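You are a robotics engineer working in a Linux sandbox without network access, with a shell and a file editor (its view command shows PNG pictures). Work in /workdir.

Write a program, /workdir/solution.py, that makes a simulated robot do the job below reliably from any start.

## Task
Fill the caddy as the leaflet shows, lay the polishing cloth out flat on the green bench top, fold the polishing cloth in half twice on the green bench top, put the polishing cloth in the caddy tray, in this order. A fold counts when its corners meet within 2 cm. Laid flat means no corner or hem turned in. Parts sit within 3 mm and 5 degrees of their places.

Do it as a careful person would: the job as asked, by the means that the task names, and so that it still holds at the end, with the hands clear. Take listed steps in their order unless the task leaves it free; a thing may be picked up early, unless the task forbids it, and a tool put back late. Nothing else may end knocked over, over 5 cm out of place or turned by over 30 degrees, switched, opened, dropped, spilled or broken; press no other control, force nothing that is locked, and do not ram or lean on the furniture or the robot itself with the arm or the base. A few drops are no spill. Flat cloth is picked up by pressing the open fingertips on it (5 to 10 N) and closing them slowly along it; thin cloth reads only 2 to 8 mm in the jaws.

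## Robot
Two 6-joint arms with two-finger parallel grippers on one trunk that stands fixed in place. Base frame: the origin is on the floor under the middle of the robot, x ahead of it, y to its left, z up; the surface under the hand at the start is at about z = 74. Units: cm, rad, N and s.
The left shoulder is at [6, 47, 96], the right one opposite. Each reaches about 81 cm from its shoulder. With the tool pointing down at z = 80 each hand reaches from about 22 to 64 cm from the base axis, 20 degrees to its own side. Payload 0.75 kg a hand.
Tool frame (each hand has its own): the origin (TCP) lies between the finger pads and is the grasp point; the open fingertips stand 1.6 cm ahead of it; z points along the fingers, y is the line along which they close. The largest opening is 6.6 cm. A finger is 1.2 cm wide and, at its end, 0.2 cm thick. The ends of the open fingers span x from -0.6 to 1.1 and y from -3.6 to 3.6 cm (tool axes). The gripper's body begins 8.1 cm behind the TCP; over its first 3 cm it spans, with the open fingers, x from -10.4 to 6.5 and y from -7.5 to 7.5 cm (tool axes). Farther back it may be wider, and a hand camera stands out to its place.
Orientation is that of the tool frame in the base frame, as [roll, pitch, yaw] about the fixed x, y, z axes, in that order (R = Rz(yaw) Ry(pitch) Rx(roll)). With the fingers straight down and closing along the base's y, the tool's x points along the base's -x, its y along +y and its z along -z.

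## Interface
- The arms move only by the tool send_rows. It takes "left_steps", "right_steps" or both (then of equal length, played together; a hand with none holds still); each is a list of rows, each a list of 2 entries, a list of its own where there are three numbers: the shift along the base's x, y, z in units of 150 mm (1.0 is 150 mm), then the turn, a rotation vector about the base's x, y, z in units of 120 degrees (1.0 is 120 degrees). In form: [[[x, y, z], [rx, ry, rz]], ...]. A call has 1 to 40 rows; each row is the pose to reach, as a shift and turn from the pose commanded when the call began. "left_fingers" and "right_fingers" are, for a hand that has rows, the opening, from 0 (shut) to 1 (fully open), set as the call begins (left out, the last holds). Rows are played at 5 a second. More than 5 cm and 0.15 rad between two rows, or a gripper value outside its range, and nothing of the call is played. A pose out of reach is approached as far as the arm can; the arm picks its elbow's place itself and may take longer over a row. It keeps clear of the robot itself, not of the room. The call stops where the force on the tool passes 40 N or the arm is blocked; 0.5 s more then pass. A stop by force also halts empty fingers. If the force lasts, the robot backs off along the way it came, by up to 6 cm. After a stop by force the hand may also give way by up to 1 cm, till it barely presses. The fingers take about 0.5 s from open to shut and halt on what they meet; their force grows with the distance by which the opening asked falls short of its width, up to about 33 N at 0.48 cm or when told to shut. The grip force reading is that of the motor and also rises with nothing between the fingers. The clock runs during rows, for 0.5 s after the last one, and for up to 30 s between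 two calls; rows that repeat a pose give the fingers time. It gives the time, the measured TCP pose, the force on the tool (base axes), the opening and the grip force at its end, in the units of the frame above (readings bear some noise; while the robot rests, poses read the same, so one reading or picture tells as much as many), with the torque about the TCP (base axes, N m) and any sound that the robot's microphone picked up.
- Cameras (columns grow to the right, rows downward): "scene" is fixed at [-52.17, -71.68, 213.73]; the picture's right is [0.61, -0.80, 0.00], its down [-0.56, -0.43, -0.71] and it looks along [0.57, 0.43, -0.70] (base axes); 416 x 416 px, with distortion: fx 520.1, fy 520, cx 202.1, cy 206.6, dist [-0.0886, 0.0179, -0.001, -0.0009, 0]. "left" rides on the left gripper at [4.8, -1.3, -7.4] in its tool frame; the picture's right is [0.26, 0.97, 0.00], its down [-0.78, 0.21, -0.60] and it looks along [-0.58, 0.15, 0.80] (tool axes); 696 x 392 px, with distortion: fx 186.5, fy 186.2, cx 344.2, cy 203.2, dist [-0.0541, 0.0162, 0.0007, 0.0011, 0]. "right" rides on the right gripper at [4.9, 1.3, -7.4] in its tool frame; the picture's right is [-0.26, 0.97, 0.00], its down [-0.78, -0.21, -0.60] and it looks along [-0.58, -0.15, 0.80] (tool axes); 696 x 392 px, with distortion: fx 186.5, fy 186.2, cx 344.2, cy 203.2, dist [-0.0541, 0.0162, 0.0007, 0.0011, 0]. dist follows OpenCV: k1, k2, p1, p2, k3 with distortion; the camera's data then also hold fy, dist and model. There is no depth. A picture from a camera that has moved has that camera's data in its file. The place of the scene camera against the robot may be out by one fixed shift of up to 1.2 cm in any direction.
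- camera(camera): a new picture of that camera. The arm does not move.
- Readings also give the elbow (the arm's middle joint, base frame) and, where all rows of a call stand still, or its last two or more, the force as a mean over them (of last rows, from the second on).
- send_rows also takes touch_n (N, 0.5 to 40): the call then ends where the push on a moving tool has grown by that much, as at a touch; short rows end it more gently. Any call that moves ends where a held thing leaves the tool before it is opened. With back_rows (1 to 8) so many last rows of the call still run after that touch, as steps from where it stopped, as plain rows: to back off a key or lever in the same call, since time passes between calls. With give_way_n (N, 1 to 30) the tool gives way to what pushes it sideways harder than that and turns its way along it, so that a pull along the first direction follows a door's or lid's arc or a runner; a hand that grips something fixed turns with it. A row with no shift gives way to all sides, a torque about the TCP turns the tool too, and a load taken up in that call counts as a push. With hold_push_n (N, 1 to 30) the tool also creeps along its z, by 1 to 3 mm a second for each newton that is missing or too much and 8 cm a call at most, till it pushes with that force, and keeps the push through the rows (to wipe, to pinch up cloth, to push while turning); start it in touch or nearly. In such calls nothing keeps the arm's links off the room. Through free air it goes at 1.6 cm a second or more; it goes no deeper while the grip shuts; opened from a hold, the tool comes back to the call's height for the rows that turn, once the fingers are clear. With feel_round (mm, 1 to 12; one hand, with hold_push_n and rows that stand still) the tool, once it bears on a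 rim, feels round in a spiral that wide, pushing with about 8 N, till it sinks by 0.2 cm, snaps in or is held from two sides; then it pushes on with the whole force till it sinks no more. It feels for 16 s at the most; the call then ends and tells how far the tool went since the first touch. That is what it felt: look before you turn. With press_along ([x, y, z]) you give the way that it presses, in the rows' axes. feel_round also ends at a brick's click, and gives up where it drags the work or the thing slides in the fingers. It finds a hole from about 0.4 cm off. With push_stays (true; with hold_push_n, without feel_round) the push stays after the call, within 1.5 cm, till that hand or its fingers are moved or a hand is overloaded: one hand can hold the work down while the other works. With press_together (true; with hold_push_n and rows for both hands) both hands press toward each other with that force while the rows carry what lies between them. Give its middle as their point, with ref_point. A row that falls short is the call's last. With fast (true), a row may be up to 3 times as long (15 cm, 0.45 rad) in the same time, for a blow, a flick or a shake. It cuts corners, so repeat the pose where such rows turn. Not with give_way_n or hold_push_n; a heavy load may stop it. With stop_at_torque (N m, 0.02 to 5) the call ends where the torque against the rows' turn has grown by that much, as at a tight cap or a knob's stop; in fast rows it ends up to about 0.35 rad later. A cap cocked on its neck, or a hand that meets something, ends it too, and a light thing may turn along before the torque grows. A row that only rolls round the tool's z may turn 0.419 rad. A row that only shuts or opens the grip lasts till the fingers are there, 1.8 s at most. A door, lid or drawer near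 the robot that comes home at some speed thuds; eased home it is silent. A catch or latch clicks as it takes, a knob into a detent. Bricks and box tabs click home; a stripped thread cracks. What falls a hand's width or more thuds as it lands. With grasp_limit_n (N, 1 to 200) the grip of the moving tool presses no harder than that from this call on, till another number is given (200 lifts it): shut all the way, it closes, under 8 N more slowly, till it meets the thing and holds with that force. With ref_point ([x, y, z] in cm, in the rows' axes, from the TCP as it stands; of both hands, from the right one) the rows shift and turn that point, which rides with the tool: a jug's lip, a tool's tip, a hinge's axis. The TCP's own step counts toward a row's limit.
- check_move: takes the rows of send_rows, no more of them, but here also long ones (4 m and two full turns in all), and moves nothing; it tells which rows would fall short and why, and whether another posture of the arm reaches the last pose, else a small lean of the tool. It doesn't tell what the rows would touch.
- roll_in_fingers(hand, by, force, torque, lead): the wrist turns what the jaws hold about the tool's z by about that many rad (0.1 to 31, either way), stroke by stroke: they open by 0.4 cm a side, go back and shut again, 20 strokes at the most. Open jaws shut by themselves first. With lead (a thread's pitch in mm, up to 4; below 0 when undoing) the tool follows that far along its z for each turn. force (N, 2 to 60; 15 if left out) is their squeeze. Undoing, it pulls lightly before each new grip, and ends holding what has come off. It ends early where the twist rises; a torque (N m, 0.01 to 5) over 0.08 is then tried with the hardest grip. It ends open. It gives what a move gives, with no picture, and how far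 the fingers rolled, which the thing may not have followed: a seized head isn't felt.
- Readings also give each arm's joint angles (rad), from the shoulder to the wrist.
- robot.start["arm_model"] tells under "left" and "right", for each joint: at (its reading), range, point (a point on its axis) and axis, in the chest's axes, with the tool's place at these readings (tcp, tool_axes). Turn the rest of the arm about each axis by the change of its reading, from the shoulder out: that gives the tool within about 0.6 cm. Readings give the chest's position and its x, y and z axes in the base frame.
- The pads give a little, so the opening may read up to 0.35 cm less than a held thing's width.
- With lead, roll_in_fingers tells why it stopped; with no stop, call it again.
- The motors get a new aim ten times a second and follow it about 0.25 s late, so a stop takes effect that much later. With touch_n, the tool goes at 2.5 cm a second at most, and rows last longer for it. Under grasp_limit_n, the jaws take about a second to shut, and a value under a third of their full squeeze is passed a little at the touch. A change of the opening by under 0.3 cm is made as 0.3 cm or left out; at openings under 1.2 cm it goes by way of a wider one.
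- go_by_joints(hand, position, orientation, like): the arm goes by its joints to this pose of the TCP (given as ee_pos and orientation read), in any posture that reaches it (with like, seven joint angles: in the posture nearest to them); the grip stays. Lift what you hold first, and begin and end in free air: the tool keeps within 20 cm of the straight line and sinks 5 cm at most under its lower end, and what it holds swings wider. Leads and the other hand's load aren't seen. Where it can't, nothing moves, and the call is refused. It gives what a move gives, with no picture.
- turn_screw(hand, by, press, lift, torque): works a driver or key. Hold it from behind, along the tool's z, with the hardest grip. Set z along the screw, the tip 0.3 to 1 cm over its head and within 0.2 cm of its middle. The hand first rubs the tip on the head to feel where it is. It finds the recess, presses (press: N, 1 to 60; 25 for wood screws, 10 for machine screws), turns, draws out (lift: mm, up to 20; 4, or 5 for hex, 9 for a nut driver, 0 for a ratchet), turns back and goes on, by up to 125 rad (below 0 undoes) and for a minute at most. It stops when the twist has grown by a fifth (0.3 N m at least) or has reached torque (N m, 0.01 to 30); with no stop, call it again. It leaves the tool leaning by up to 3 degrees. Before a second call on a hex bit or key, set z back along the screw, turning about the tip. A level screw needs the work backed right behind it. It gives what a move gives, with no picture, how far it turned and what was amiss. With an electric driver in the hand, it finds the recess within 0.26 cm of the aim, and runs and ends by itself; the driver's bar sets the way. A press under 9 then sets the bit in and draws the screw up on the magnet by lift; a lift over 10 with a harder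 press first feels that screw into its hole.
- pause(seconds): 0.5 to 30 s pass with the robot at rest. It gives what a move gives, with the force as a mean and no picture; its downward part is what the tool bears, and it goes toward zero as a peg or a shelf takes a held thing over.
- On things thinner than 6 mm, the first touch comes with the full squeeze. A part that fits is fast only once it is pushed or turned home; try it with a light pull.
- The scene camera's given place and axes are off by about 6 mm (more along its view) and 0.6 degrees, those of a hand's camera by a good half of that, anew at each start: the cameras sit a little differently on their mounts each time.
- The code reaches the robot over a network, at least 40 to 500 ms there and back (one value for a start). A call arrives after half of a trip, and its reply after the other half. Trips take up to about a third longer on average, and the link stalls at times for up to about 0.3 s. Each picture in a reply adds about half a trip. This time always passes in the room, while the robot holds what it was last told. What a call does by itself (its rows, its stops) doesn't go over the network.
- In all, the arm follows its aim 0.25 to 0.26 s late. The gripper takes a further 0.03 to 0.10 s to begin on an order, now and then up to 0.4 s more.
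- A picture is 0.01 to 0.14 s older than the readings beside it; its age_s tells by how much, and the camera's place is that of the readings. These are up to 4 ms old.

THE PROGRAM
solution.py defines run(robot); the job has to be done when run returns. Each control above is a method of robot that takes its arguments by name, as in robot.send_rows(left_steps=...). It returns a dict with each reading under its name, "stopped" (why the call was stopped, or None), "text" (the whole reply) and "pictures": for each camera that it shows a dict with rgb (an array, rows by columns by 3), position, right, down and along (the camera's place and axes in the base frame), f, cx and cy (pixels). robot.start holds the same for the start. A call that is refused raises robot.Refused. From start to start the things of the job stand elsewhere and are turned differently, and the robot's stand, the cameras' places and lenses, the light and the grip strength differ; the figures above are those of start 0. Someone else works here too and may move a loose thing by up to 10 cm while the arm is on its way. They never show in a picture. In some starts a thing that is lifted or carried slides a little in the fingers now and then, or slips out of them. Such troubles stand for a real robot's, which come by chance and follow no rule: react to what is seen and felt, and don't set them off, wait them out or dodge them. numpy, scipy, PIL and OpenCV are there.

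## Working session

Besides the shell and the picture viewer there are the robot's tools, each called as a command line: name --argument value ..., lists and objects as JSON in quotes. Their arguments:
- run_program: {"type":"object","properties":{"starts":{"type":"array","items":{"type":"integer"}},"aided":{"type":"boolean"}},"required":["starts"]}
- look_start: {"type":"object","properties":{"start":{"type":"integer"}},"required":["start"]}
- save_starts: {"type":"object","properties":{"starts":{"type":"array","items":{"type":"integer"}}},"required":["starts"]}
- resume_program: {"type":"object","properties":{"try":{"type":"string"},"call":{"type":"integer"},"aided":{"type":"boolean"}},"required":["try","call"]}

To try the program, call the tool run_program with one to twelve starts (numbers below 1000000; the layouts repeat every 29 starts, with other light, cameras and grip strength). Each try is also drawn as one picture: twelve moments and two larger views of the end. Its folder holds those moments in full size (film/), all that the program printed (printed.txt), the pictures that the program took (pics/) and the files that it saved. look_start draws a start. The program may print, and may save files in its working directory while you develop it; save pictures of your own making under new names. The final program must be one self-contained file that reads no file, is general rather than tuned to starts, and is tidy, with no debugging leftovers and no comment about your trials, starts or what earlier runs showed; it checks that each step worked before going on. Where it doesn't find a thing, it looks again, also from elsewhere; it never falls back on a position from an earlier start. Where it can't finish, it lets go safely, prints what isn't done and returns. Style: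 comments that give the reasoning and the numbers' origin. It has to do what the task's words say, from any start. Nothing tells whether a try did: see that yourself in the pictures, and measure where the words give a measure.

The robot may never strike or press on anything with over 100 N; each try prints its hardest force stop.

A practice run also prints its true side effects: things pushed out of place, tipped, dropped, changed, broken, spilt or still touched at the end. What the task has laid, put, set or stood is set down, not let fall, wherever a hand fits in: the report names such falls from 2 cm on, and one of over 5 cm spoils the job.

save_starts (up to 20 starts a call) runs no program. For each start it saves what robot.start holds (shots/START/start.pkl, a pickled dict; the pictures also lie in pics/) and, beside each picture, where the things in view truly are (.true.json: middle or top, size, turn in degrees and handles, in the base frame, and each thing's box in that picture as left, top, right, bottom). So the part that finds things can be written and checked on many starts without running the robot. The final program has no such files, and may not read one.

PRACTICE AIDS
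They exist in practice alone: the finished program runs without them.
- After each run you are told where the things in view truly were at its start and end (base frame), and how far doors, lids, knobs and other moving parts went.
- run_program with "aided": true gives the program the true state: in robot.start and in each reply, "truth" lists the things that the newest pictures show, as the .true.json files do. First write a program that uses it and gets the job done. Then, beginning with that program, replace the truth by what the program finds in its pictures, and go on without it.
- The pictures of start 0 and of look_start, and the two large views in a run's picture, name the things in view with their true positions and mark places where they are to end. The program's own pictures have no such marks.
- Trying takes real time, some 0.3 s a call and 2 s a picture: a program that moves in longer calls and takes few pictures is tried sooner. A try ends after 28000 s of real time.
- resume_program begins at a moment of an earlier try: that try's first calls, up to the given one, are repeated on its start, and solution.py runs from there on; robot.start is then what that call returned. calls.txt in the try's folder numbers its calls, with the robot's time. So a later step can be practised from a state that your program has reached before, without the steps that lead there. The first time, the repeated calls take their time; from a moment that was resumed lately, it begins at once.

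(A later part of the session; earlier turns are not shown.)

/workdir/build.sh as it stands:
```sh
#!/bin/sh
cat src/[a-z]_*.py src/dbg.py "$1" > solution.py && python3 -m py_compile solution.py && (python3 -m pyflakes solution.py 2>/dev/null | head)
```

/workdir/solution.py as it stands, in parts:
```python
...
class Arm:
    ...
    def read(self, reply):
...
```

```bash
cd /workdir; cat b2.sh; cat tmp/r.py tmp/e19.py tmp/y.py; wc -l src/*.py
```

```text
#!/bin/sh
cat tmp/r.py tmp/e19.py tmp/y.py > tmp/e.py; ./build.sh tmp/e.py
RUN=int(os.path.basename(os.getcwd())[:3]) if os.path.basename(os.getcwd())[:3].isdigit() else int(os.environ.get('RUN',19))
def resumed(robot,cal,cy):
    robot.start['pictures']={c:robot.camera(camera=c)['pictures'][c] for c in('left','right')}
    w=Workplace(robot)
    for a,(o,m) in zip(w.rig.arms,cal[0]): a.offsets,a.mount=np.array(o),np.array(m); a.goal=a.pose
    w.scene=Scene(w.rig.arms,np.array(cal[1])); w.scene.front=24.8
    robot.frame=(w.scene.caddy.copy(),np.array([44.3,cy,74]),np.eye(3))
    return w,Folding(w)
def grab(F,p,steps=1,scoop=0.0,dip=0.0):
    """pinch with options; returns the spot where the jaws ended"""
    a=p.arm; pose=on_tips(p.spot,rot_of(np.cross(p.across,UP)*dip)@p.pose[1]); pose=lifted(pose,dip*p.opening/2-(.1 if dip else 0))
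    F.lines({a:[lifted(pose,1.2)]},9,hold=1); F.rig.settle(a,lifted(pose,1.2),.25,2); F.lines({a:[lifted(pose,-.15)]},4,hold=1,free=False)
    F.press([p],1,5); say('  pressed',tips_of(a.pose)-p.spot,a.force[2])
    for k in range(steps):
        F.press([p],1-(k+1)/steps,3,slide=-scoop*p.opening/2/steps); say('   step',a.width,a.grip,tips_of(a.pose)-p.spot,F.rig.robot.t)
    say('  shut',true_cloth(F)); F.lines({a:[lifted(a.pose,2.5)]},6,hold=1); say('  up',a.width,a.grip,true_cloth(F))
CAL=[[([-0.00255, -0.00234, 0.00928, -0.03808, 0.01309, 0.04958], [-0.08832, 0.22305, -0.02794, -0.00614, -0.00121, -0.00085]), ([0.01649, -0.00275, -0.00483, -0.01813, -0.0139, 0.0219], [0.21473, 0.11439, 0.1387, 0.00138, 0.00067, 0.0002])], [44.1882, 19.6898, 0.0124]]
def main(robot):
    w,F=resumed(robot,CAL,19); seat(w); F.near=F.spot(43,15,0)
    try: experiment(w,F)
    except Abort: pass
def seat(w):
    for b in w.scene.bottles: b.base,b.axis,b.seated=w.scene.hole(b),UP,True
def experiment(w,F):
    O=F.look('flat'); F.fold_once(O); O=F.look('fold1')
    F.fold_again(O); O=F.look('fold2'); F.put_in_tray(O); F.view_of(F.left,[40,19,74],26)
   375 src/a_geom.py
   163 src/b_view.py
   180 src/c_caddy.py
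    24 src/cam.py
   339 src/d_bottle.py
    76 src/dbg.py
   146 src/e_scene.py
    37 src/expbase.py
   167 src/f_plan.py
   129 src/g_work.py
   212 src/h_fill.py
   147 src/i_cloth.py
   291 src/j_hands.py
   299 src/k_spread.py
    33 src/kin.py
   173 src/l_fold.py
  2791 total
```

```bash
cd /workdir; cat src/l_fold.py
```

```text
# ---------------------------------------------------------------- folding the cloth

LEAN = 0.45                           # outward, it keeps the hands apart as they hold the folded cloth


class Folding(Spreading):
    """Folds the spread cloth twice and lays it in the tray, always holding it with both hands."""

    def sighted(self, pinch, outline, ends):
        """The pinch, moved to where the hand's own camera shows its side of the cloth to be."""
        if not np.isfinite(self.rate(pinch)):
            raise Trouble(f"the {pinch.arm.name} hand can't reach the cloth's side")
        view = self.hover(pinch, 8)
        shifts, fits = zip(*(outline.shift_in(view, end, 13.0) for end in ends))
        aside = outline.shift_in(view, pinch.tip, 6.0)[0] @ pinch.inward
        say("  sighted", pinch.arm.name, self.rig.robot.n, shifts[0][:2], shifts[1][:2], aside, fits, pinch.spot, np.degrees(pinch.tilt))
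        if fits[1] < 0.5 or norm(shifts[1]) > 2:
            raise Trouble("the cloth is not where it was")
        line = unit(ends[1] - ends[0])
        return pinch.moved(pinch.tip + line * (np.mean(shifts, axis=0) @ line) + pinch.inward * aside)

    def take_sides(self, outline, pinches):
        """Make a pinch on the left and on the right side at once, so that neither drags the cloth."""
        corners = outline.quadrangle()[0]
        pinches = [self.sighted(pinches[i], outline, corners[[i, 3 - i]]) for i in (1, 0)][::-1]
        empty = pinches
        for bias in BIASES:
            if self.pinch_up(*empty, bias=bias):
                return pinches
            empty = [pinch for pinch in pinches if not self.holds(pinch.arm)]
            for pinch in empty:
                self.rig.jaws(pinch.arm, pinch.opening)
        raise Trouble("the cloth's sides couldn't be pinched up")

    def fold_once(self, outline):
        """Fold to a strip along x, with the fold on the left.

        Lifted by the middles of two hems, the halves hang side by side and are drawn out on each other.
        """
        corners, opening, drag = outline.quadrangle()[0], V["w1"], 3
        middles = [far + unit(near - far) * (SIDE / 2 - less) for (near, far), less in ((corners[[0, 3]], 0), (corners[[1, 2]], 0))]
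        line = unit(middles[1] - middles[0])
        left, right = self.take_sides(outline, [
            Pinch(arm, middle, line * arm.side, middle + line * arm.side * 1.4, heading(line), opening)
            for arm, middle in zip(self.rig.arms, middles)])
        length, way = (SIDE - opening) / 2, toward(-90)
        ends = [np.array([NEAR_X + 3.0 + along, -2.5 - opening / 2, BENCH_Z])
                for along in (0, norm(right.spot - left.spot) + 0.3)]
        self.lay([glide(end, way, length, drag) + [end + 0.9 * UP] for end in ends], (0, 0))
        self.release({arm: -3 * way for arm in self.rig.arms})
        self.near = (ends[0] + ends[1]) / 2 + 6 * way

    def at_end(self, arm, outline, line, aside, bite, opening, dip, lean):
        """A pinch along the line on the cloth's near end, so far aside from the hand's own corner."""
        inward = np.cross(line, UP) * arm.side
        corner = outline.quadrangle()[0][int(arm is self.right)]
        # The corner itself is rounded, so the end is measured a little way from it.
        abreast = outline.points[np.abs((outline.points - corner) @ inward - max(aside, 1.8)) < 0.8]
        edge = corner + inward * aside + line * ((abreast - corner) @ line).min()
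        # Turned a little, the right hand keeps its camera off the left one's.
        yaw = heading(line) + arm.side * np.pi / 2 + 0.08 * (arm is self.right)
        pinch = Pinch(arm, edge, line, edge + line * bite, yaw, opening, dip, lean)
        if not np.isfinite(self.rate(pinch)):
            raise Trouble(f"the {arm.name} hand can't reach the cloth's end")
        shift, fit = outline.shift_in(self.hover(pinch), edge + inward * max(1.8 - aside, 0), 5.5)
        say("  end", arm.name, self.rig.robot.n, shift[:2], fit, pinch.spot, np.degrees(pinch.tilt), arm.inverse(pinch.pose))
        if fit < 0.5 or norm(shift) > 2.5:
            raise Trouble("the cloth is not where it was")
        return pinch.moved(edge + shift)

    def scoop_at(self, arm, outline, line, aside, dip, lean):
        """A scoop on the cloth's near end, whose outer fingertip starts 0.6 cm before that."""
        return self.at_end(arm, outline, line, aside, np.cos(dip) * SCOOP / 2 - 0.6, SCOOP, dip, lean)

    def scoop(self, pinches, steps=(3.5, 2.5, 1.5)):
        """Shut the jaws step by step; between steps the hand sinks, which keeps its outer fingertip down."""
        self.touch_down(pinches)
        self.press(pinches, 1, 5)
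        say("  down", [tipz(p) for p in pinches])
        for opening in steps:
            self.press(pinches, opening / SCOOP, 3, sink=0.15)
            say("  step", [tipz(p) for p in pinches])
        self.press(pinches, 0, 3)
        say("  shut", [tipz(p) for p in pinches], self.rig.robot.t)

    def take_corners(self, pinch):
        """Pinch up two layers at their ends.

        A pinch moves only the layer that it touches. So the inner fingertip first draws the top
        layer back, by half the opening, as the hand swings level about its wrist. The outer one
        then stands on the bottom layer, and shutting brings the top one forward again.
        """
        self.touch_down([pinch])
        self.level([pinch], 1)
        say("  down", tipz(pinch), true_cloth(self)); self.rig.look(pinch.arm)
        self.level([pinch], 1, pinch.opening / 2 / (WRIST_TO_TCP + TIP))
        say("  drawn", tipz(pinch), true_cloth(self)); self.rig.look(pinch.arm)
        self.press([pinch], 0, 4)
        say("  shut", tipz(pinch), self.rig.robot.t, true_cloth(self)); self.rig.look(pinch.arm)

    def fold_again(self, outline):
        """Turn the strip's near end over onto its far one, to a square with that fold toward the robot."""
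        corners = outline.quadrangle()[0]
        line = unit(corners[2:].sum(0) - corners[:2].sum(0))
        w = V["w2"]
        fold = self.scoop_at(self.left, outline, line, 0.8, 0.17, LEAN)
        hems = self.at_end(self.right, outline, line, 2.0, V["in"], w, V["bias"] - w / 2 / (WRIST_TO_TCP + TIP), 0.15)
        self.take_corners(hems)
        self.rig.move(self.right, (self.right.pose[0] + UP * 2, self.right.pose[1]), speed=6, hold=1)
        say("  up", self.right.width, true_cloth(self)); self.rig.look(self.right)
        if V.get("stop"): raise Abort()  # say(
        self.scoop([fold])
        place = at_height(tips_of(self.right.pose), BENCH_Z)
        span = (fold.hold - place) @ np.cross(UP, line)

        def lead(spots, turn, speed, hold=1):
            self.carry({arm: [(spot + flat(turn + np.pi / 2) * span * (arm is self.left), turn + arm.side * np.pi / 2)
                              for spot in np.array(spots)] for arm in self.rig.arms}, speed, hold, LEAN)

        lead([place + 1.5 * line + 6 * UP], heading(line), 7)
        say("  lifted", self.rig.robot.n, self.left.width, self.right.width, true_cloth(self)); self.rig.look(self.left); self.rig.look(self.right)
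        # The far end is out of the left hand's reach, so the strip is drawn nearer first.
        x, y = self.scene.front - 2.3, place[1]
        lead([(x + 3.5, y, BENCH_Z + 8), (x, y, BENCH_Z + 10.5)], 0, 9)
        say("  dragged", true_cloth(self))
        lead([(x + 4, y, BENCH_Z + 12), (x + 10, y, BENCH_Z + 11.5)], 0, 9, 3)
        corner, turn = self.far_end(x + 16)
        end = corner + rot_z(turn) @ [-V["in"] - w / 2, 2.0, 0]
        lead([end - short * flat(turn) + up * UP for short, up in ((7, 8), (2, 4), (0, 1))], turn, 7, 2)
        say("  laid", end, tips_of(self.right.pose), true_cloth(self)); self.rig.look(self.left); self.rig.look(self.right)
        # The near fingers pass high enough to tip the end over without dragging it.
        self.release({arm: 3.5 * flat(turn) for arm in self.rig.arms}, 4.5, ((0.3, 0.9), (1, 0.9)))
        say("  released", true_cloth(self))
        self.near = corner + [-8, 8, 0]

    def far_end(self, beyond):
        """The right corner of the strip's far end, and that end's turn, as the right hand sees them."""
        outline = Outline([self.rig.look(self.right)], self.scene)
        outline.views = [self.rig.last_view if 0 else self.rig.look(self.left)]; dump(self, outline, "apex")  # say(
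        points = outline.points[~outline.hidden & (outline.points[:, 0] > beyond)]
        if len(points) < 40:
            raise Trouble("the strip's far end was not seen")
        left, right = (at_height(points[(points @ toward(way)).argmax()], BENCH_Z) for way in (45, -45))
        say("  far", self.rig.robot.n, left, right, true_cloth(self))
        return right, np.clip(heading(left - right) - np.pi / 2, -0.15, 0.15)

    def put_in_tray(self, outline):
        """Take the square by the middle of its left side, and draw it over the caddy's wall."""
        arm, caddy, corners, dip = self.left, self.scene.caddy, outline.quadrangle()[0], V["dip"]
        line, place = unit(corners[3] - corners[0]), (corners[0] + corners[3]) / 2
        inward = np.cross(line, UP)
        abreast = outline.points[np.abs((outline.points - place) @ line) < 1.0]
        edge = place + inward * ((abreast - place) @ inward).min()
        pinch = Pinch(arm, edge, inward, edge + inward * (np.cos(dip) * V["w3"] / 2 - 0.6), heading(line), V["w3"], dip)
        say("  side", self.rate(pinch), pinch.spot, pinch.tilt, arm.inverse(pinch.pose))
        pinch = pinch.moved(edge + inward * (outline.shift_in(self.hover(pinch), edge, 6)[0] @ inward))
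        self.touch_down([pinch]); self.press([pinch], 1, 5); say("  down", tipz(pinch)); self.rig.look(arm)
        if V["shove"]: self.press([pinch], 1, 4, slide=-V["shove"]); say("  shoved", tipz(pinch), true_cloth(self)); self.rig.look(arm)
        self.press([pinch], 0, 4); say("  shut", tipz(pinch), true_cloth(self)); self.rig.look(arm)
        start = at_height(tips_of(arm.pose), BENCH_Z)
        self.carry({arm: [(start + 2.5 * UP, heading(line))]}, 6, lean=dip)
        say("  up", arm.width, true_cloth(self)); self.rig.look(arm)
        if V.get("stop") == 3: raise Abort()  # say(
        wall, h = -CADDY_HALF[1], V["h"]
        for way in ([start + [0, 1.0, h - 1], in_caddy(caddy, (TRAY_X, wall + 1, h))], [in_caddy(caddy, (TRAY_X, wall + 7, h))],
                    [in_caddy(caddy, (TRAY_X, y, z)) for y, z in ((3, 4.5), (6.3, 2.6), (6.8, 1.8))]):
            self.carry({arm: [(spot, caddy[2]) for spot in way]}, 7, lean=0.2)
            say("  drawn", tips_of(arm.pose), true_cloth(self)); self.rig.look(); self.rig.look(arm)
        self.release({arm: toward(90)}, 1.8, ((0.5, 0.4), (1, 1.2)))
        say("  in tray", true_cloth(self))
V = {"w1": 4.5, "w2": 4.0, "in": 0.5, "bias": 0.03, "dip": 0.25, "w3": 5.0, "shove": 1.0, "h": 7}  # say(
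```

```bash
cd /workdir; cat src/j_hands.py
```

```text
# ---------------------------------------------------------------- handling the cloth

TOUCH_Z = BENCH_Z + 0.2               # of a fingertip that touches the cloth
PINCH = 4.0                           # the opening that a pinch begins with
INSET = 1.2                           # how far inside a corner the outer fingertip stands
SCOOP = 4.5                           # the opening that a scoop begins with
BIASES = (0.0, -0.012, 0.012)         # the calibration may leave the hand half a degree off level
PRESS = dict(hold_push_n=7, press_along=[0, 0, -1])       # within the 5 to 10 N that cloth asks for


def on_tips(spot, rot):
    """The tool pose whose fingertips' lowest edge is at the spot."""
    return spot - rot @ [0.25 + 0.85 * np.clip(-5 * rot[2, 0], -1, 1), 0, TIP], rot


def tips_of(pose):
    return pose[0] + pose[1][:, 2] * TIP


def yaw_of(rot):
    """The heading that a tilted hand has when it is set upright."""
    return heading(turn_onto(rot[:, 2], -UP) @ rot[:, 1]) - np.pi / 2


def hands_gap(a, b):
    """The least distance between two hands at these poses."""
    balls = hand_balls(PINCH)
    one, other = (p + balls[:, :3] @ rot.T for p, rot in (a, b))
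    return (norm(one[:, None] - other) - balls[:, 3] - balls[:, 3:]).min()


def glide(end, trailing, length, drag):
    """The way to its end for a hold on hanging cloth of this length, which is laid out trailing.

    The numbers are those of a chain drawn over a rough top, so the cloth stays just taut; its
    lower edge is dragged a little as well, which rolls out what has landed turned under.
    """
    return [end + trailing * (length * ahead + drag * undragged) + UP * length * height
            for height, ahead, undragged in ((1.03, 1, 1), (0.87, 0.67, 0.7), (0.66, 0.4, 0.5),
                                             (0.38, 0.16, 0.25), (0.17, 0.05, 0.08))]


class Pinch:
    """One hand pinching the cloth near a point of its outline, where the cloth runs inward.

    With both fingertips on the cloth, the top layer comes up as a pleat. With a dip, the hand
    leans so that only its outer fingertip is down, beside the edge: that scoops up all layers.
    """

    def __init__(self, arm, tip, inward, spot, yaw, opening, dip=0.0, lean=0.0):
        self.arm, self.tip, self.inward, self.spot = arm, tip, inward, at_height(spot, TOUCH_Z)
        self.yaw, self.opening, self.dip, self.lean = yaw, opening, dip, lean
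        across = flat(yaw + np.pi / 2)
        self.across = across if across @ inward > 0 else -across
        self.fingers = self.spot + np.outer([1, -1], self.across) * opening / 2      # inner, outer
        # The place on the flat cloth that the shut fingertips hold.
        self.hold = at_height(self.spot if dip else self.fingers[0], BENCH_Z)
        # To reach farther, the hand tilts about the jaws' line, which keeps the fingertips' heights.
        bearing = arm.bearing(spot)
        for self.tilt in np.arange(lean, 0.85, 0.07):
            rot = rot_of(np.cross(self.across, UP) * dip) @ tool(yaw, self.tilt * np.sign(np.cos(yaw - bearing)))
            self.pose = on_tips(self.spot + UP * max(np.sin(abs(dip)) * opening / 2 - 0.1 * (dip > 0), 0), rot)
            if arm.reaches(lifted(self.pose, 6)) and arm.reaches((self.pose[0] + 0.5 * flat(bearing), self.pose[1])):
                break

    def moved(self, tip, inward=None):
        """The same pinch for the cloth lying with its tip elsewhere, and perhaps turned."""
        turn = 0.0 if inward is None else heading(inward) - heading(self.inward)
        return Pinch(self.arm, tip, rot_z(turn) @ self.inward, tip + rot_z(turn) @ (self.spot - self.tip),
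                     self.yaw + turn, self.opening, self.dip, self.lean)


class Handling:
    """Looking at the cloth, pinching it up, carrying it and letting it go."""

    def __init__(self, work):
        self.work, self.rig, self.scene = work, work.rig, work.scene
        self.left, self.right = work.left, work.right

    def view_of(self, arm, target, distance=42):
        """A picture with the target in the middle of the part that the fingers leave free."""
        bearing = arm.bearing(target)
        target = at_height(target, BENCH_Z) - flat(bearing) * 0.07 * distance
        for tilt in (5, 15, 25, 35, 45, 55, 65):
            pose = aimed(target, distance, bearing, tilt)
            if arm.reaches(pose):
                break
        self.work.go(arm, pose, opening=0, speed=26)
        self.rig.last_view = self.rig.look(arm); return self.rig.last_view  # say(
        return self.rig.look(arm)

    def survey(self, near):
        """The cloth's outline, from as many views as it takes to see all of it."""
        views, targets = [], []
        elsewhere = [np.array([x, self.scene.caddy[1] + y, BENCH_Z]) for y in (-50, -28, -72) for x in (36, 56)]
        for _ in range(8):
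            targets.append(at_height(near, BENCH_Z))
            views.append(self.view_of(self.right, near))
            outline = Outline(views, self.scene)
            unseen = outline.points[outline.hidden] if outline.area > 40 else np.array(elsewhere)
            gaps = norm(unseen[:, None] - targets).min(1)
            if gaps.max(initial=0) < 5:
                break
            # Aimed beyond the hidden stretch, the next view shows what the cloth has there.
            near = unseen[gaps.argmax()] + 4 * unit(unseen[gaps.argmax()] - outline.middle) * (outline.area > 40)
        outline.views = views  # say(
        if outline.area <= 40:
            raise Trouble("the cloth was not found on the bench")
        return outline

    def rate(self, pinch):
        """How awkward a pinch is; infinite if it can't be made."""
        cost = 0.5 * posture_cost(pinch.arm, pinch.pose, 6, 0.22, 2.88) + 1.5 * pinch.tilt
        cost += 0.15 * abs(wrap(pinch.yaw - pinch.arm.bearing(pinch.spot)))
        if not np.isfinite(cost) or pinch.fingers[:, 0].min() < self.scene.front + 0.5:
            return np.inf
        balls = hand_balls(pinch.opening)
        gap = self.scene.clearance([lifted(pinch.pose, 0.5)], balls[balls[:, 2] < -0.9])[0]
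        return cost if gap > 0.8 and self.scene.caddy_distance(pinch.fingers).min() > 1.2 else np.inf

    def choices(self, arm, tip, inward, spots, opening=PINCH, ending=None):
        """(cost, pinch) for each of (spot, the jaws' line, cost), with the hand either way round.

        ending is the tip and inward direction that the cloth is to be laid down with.
        """
        found = []
        for spot, across, cost in spots:
            for side in (1, -1):
                pinch = Pinch(arm, tip, inward, spot, heading(across) + side * np.pi / 2, opening)
                total = cost + self.rate(pinch) + (self.rate(pinch.moved(*ending)) if ending else 0)
                if np.isfinite(total):
                    # It should be possible still if the cloth is found a little farther away.
                    found.append((total + min(self.rate(pinch.moved(tip + 1.5 * flat(arm.bearing(tip)))), 3.0), pinch))
        return found

    def at_corner(self, arm, outline, tip, inward, inset=INSET):
        """The choices with both fingertips on a corner; along its diagonal they often slide over it."""
        near = (tip + grid(*[np.arange(-9, 9.1, 0.2)] * 2, 0.0)).reshape(-1, 3)
        spots = []
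        for turn in np.arange(-1.6, 1.3, 0.4):
            across = flat(heading(inward) + turn)
            fingers = near + across * PINCH / 2 * np.array([1, -1])[:, None, None]
            depth = np.minimum(outline.depth(fingers), fingers[..., 0] - self.scene.front).min(0)
            spot = near[(norm(near - tip) + 10 * np.maximum(0.7 * inset - depth, 0)).argmin()]
            spots.append((spot, across, abs(abs(turn) - 0.8)))
        return self.choices(arm, tip, inward, spots)

    @staticmethod
    def best_of(*choices, beside=None):
        """The best pinches, one from each hand's choices, that keep the hands clear of each other."""
        for picks in sorted(product(*choices), key=lambda picks: sum(cost for cost, _ in picks)):
            poses = [pinch.pose for _, pinch in picks] + ([beside] if beside else [])
            if len(poses) < 2 or min(hands_gap(lifted(poses[0], up), poses[1]) for up in (-2, 2)) > 3:
                return [pinch for _, pinch in picks]
        raise Trouble("the hands can't reach the cloth")

    def hover(self, pinch, height=6):
        self.work.go(pinch.arm, self.scene.raised(pinch.arm, pinch.pose, height), opening=pinch.opening)
        return self.rig.look(pinch.arm)

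    def press(self, pinches, opened, rows, slide=0.0, dips=(0.0, 0.0), sink=0.0, apart=0.0, **options):
        """Bear on the bench with the jaws set to a share of their opening, sliding outward by slide.

        The hands lean farther outward by dips, about their wrists, whose joints stick least.
        """
        options = {**PRESS, **options}
        for pinch, dip in zip(pinches, dips):
            turn = np.cross(pinch.across, UP) * dip
            shift = np.cross(turn, pinch.pose[1][:, 2] * WRIST_TO_TCP)
            way = np.array([0, apart * pinch.arm.side, -sink]) - slide * pinch.across
            options[pinch.arm.name + "_steps"] = [
                [((shift + way * min(row / 3, 1)) / 15).tolist(), (turn / np.radians(120)).tolist()]
                for row in range(1, rows + 1)]
            options[pinch.arm.name + "_fingers"] = min(opened * pinch.opening / MAX_OPENING, 1.0)
        self.rig.update(self.rig.robot.send_rows(**options))
        for pinch in pinches:
            pinch.arm.lead = np.zeros(6)
            pinch.arm.resync()
            pinch.arm.goal = pinch.arm.pose

    def lines(self, ways, speed, **options):
        """Straight moves of the hands in step, as {arm: [poses]}."""
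        return self.rig.play({arm: arm.line(*poses, speed=speed) for arm, poses in ways.items()}, **options)

    def touch_down(self, pinches):
        """Come down onto the cloth from 1.2 cm above; creeping alone, a joint might stick."""
        if not all(np.isfinite(posture_cost(p.arm, p.pose, 0, 0.18, 2.92)) for p in pinches):
            raise Trouble("the cloth is out of reach")
        self.lines({p.arm: [lifted(p.pose, 1.2)] for p in pinches}, 9, hold=1)
        for pinch in pinches:
            self.rig.settle(pinch.arm, lifted(pinch.pose, 1.2), 0.25, 2)
        self.lines({p.arm: [lifted(p.pose, -0.15)] for p in pinches}, 4, hold=1, free=False)

    def level(self, pinches, opened, bias=0.0):
        """Bear on the bench with both fingertips: a degree off level, one is above the thin cloth."""
        for rows in (4, 3, 3, 3):
            lines = [p.arm.pose[1][:, 1] * np.sign(p.arm.pose[1][:, 1] @ p.across) for p in pinches]
            lacks = np.array([p.dip + bias - np.arcsin(line[2]) for p, line in zip(pinches, lines)])
            say("   level", np.degrees(lacks))
            if rows == 3 and np.abs(lacks).max() < 0.005:
                break
            self.press(pinches, opened, rows, dips=lacks * (np.abs(lacks) > 0.003))

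    def pinch_up(self, *pinches, bias=0.0):
        """Press the open fingertips down, shut them along the cloth and tell whether they hold it."""
        self.touch_down(pinches)
        self.level(pinches, 1, bias)
        say("  pressed", [(p.arm.pose[0] - p.pose[0], p.arm.force[2]) for p in pinches])
        self.press(pinches, 0, 4)
        say("  shut", [(p.arm.pose[0] - p.pose[0], p.arm.width, p.arm.grip) for p in pinches])
        self.lines({p.arm: [lifted(p.pose, 2.2)] for p in pinches}, 6, hold=1)
        say("  up", [p.arm.width for p in pinches], self.rig.robot.t, true_cloth(self))
        return all(self.holds(pinch.arm) for pinch in pinches)

    def take(self, pinch, outline, radius=5.0):
        """Make a pinch where the hand's own camera shows its place to be, and return it."""
        planned = pinch
        for bias in BIASES:
            shift, fit = outline.shift_in(self.hover(pinch), planned.tip, radius, pinch.tip - planned.tip)
            pinch = planned.moved(planned.tip + shift)
            say("  hover", pinch.arm.name, self.rig.robot.n, shift[:2], fit, "yaw", np.degrees([pinch.yaw, pinch.tilt, heading(pinch.across) - heading(pinch.inward)]).round(), true_tip(self, pinch.tip))
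            if fit < 0.3:
                raise Trouble("the cloth is not where it was")
            if self.pinch_up(pinch, bias=bias):
                return pinch
        raise Trouble("the cloth couldn't be pinched up")

    @staticmethod
    def holds(arm):
        """Empty jaws read 0.00 and one layer of the cloth 0.06 cm."""
        return 0.03 < arm.width < 2.5

    @staticmethod
    def holding(arm, spot, yaw, lean):
        """Joint angles that bring the fingertips to the spot, tilted by lean or as the reach asks, or None."""
        bearing = arm.bearing(spot)
        best = (np.inf, None)
        for tilt in np.arange(lean, 1.9, 0.05):
            # Kept in the arm's own plane, the hand passes smoothly through the straight wrist.
            rot = tool(bearing, tilt, np.clip(wrap(bearing - yaw), -2.7, 2.7))
            q = arm.inverse((spot - rot[:, 2] * TIP, rot))
            if q is not None and arm.within_limits(q):
                best = min(best, (tilt + 4 * max(0.7 - q[2], 0), q), key=lambda b: b[0])
        return best[1]

    def carry(self, ways, speed=14.0, hold=1, lean=0.0):
        """Lead the hands in step along {arm: [(fingertips' spot, heading), ...]}."""
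        qs = {}
        for arm, way in ways.items():
            keys = np.array([[*spot, arm.bearing(spot) + wrap(turn - arm.bearing(spot)), lean]
                             for spot, turn in [(tips_of(arm.pose), yaw_of(arm.pose[1])), *way]])
            keys[0, 4] = max(np.arccos(np.clip(-arm.pose[1][2, 2], -1, 1)), lean)
            dense = np.vstack([np.linspace(a, b, 9)[1:] for a, b in zip(keys, keys[1:])])
            path = [self.holding(arm, key[:3], *key[3:]) for key in dense]
            if any(q is None for q in path):
                raise Trouble(f"the {arm.name} hand can't reach as far as the cloth is to go")
            qs[arm] = np.array([arm.angles] + path)
        spans = [[max(norm(b[0] - a[0]) / (speed / 5), norm(vector_of(b[1] @ a[1].T)) / 0.11, 1e-6)
                  for a, b in zip(map(arm.forward, q), map(arm.forward, q[1:]))] for arm, q in qs.items()]
        ends = np.r_[0, np.cumsum(np.max(spans, axis=0))]
        shares = np.pad(np.linspace(0, ends[-1], int(ends[-1]) + 2), (3, 4), "edge")
        # Averaged over a second, the hanging cloth's period, the way doesn't set it swinging.
        paths = {arm: np.array([np.convolve(np.interp(shares, ends, column), [0.2] * 5, "valid")
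                                for column in q.T]).T for arm, q in qs.items()}
        stopped = self.rig.play(paths, hold=hold)
        if stopped and any(norm(arm.pose[0] - arm.forward(q[-1])[0]) > 1.5 for arm, q in qs.items()):
            raise Trouble(f"the hands were stopped: {stopped}")
        if not all(self.holds(arm) for arm in ways):
            raise Trouble("the cloth has slipped out")

    def undo(self, *pinches):
        """Set pinches down where they belong and open them while pressing, which draws the pleat out.

        The shut jaws hold the cloth where the inner fingertip took it, so that one is to stay put.
        """
        shut = [pinch.moved(pinch.tip + pinch.fingers[0] - pinch.spot) for pinch in pinches]
        self.touch_down(shut)
        self.level(shut, 0)
        self.press(shut, 1.1, 5, slide=0.5 + shut[0].opening / 2, apart=0.3)
        say("  undone", [(p.arm.pose[0] - p.pose[0], p.arm.width) for p in pinches])
        self.lines({p.arm: [self.scene.raised(p.arm, p.arm.pose, 7)] for p in shut}, 10)

    def release(self, outwards, opening=2.4, steps=((0.6, 0.1), (1, 0.6))):
        """Open {arm: shift} and draw back by that much, in steps of (share, rise): that lays the held fold over."""
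        for arm in outwards:
            self.rig.jaws(arm, opening)
        self.rig.play({arm: arm.swing(*[self.scene.raised(arm, (arm.goal[0] + way * out, arm.goal[1]), up)
                                        for out, up in (*steps, (1, 7))], speed=8)
                       for arm, way in outwards.items()})
```

```bash
cd /workdir; ./b2.sh; python3 -c "import ast;ast.parse(open('solution.py').read())"
```

```text
(no output)
```

resume_program --try "026_start482" --call 117 --aided true

```text
start 482: the program ran to its end; ended at 463 s after 98 calls; force stops 0; side effects: none; picture: runs/034_start482/film.png
truly, at the start (base frame, cm): lemon oil bottle middle [50.4, 42.7, 79.9], turned 168.0 degrees; paste wax jar middle [51.6, 35.4, 78.2], turned -148.0 degrees; nut lubricant stick middle [36.6, 48.6, 75.0], turned -3.0 degrees; lacquer gloss bottle middle [57.1, 50.9, 75.6], turned 176.0 degrees; string cleaner bottle middle [66.1, 36.6, 76.6], turned 118.0 degrees; polishing cloth middle [43.0, -33.9, 76.1], its own corners [[38.2, -29.5, 74.1], [34.2, -37.4, 74.4], [49.4, -34.6, 74.1], [48.4, -23.7, 74.1]], 21% lying open; green bench top top [64.8, -1.5, 74.0], turned 90.0 degrees; caddy tray top [40.3, 19.0, 74.6], turned -90.0 degrees; care caddy middle [44.3, 19.0, 75.6], turned -90.0 degrees; brown work board middle [45.9, 38.4, 74.6], turned -94.0 degrees; caddy leaflet middle [78.0, 25.5, 87.3], turned -92.0 degrees
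truly, at the end (base frame, cm): lemon oil bottle middle [50.4, 42.7, 79.9], turned 168.0 degrees; paste wax jar middle [51.6, 35.4, 78.2], turned -148.0 degrees; nut lubricant stick middle [36.6, 48.6, 75.0], turned -3.0 degrees; lacquer gloss bottle middle [57.1, 50.9, 75.6], turned 176.0 degrees; string cleaner bottle middle [66.1, 36.6, 76.6], turned 118.0 degrees; polishing cloth middle [39.4, 20.3, 75.1], its own corners [[45.9, 11.7, 74.7], [31.2, 27.1, 74.8], [49.8, 12.3, 75.3], [45.6, 11.6, 74.9]], 28% lying open; green bench top top [64.8, -1.5, 74.0], turned 90.0 degrees; caddy tray top [40.3, 19.0, 74.6], turned -90.0 degrees; care caddy middle [44.3, 19.0, 75.6], turned -90.0 degrees; brown work board middle [45.9, 38.4, 74.6], turned -94.0 degrees; caddy leaflet middle [78.0, 25.5, 87.3], turned -92.0 degrees
```

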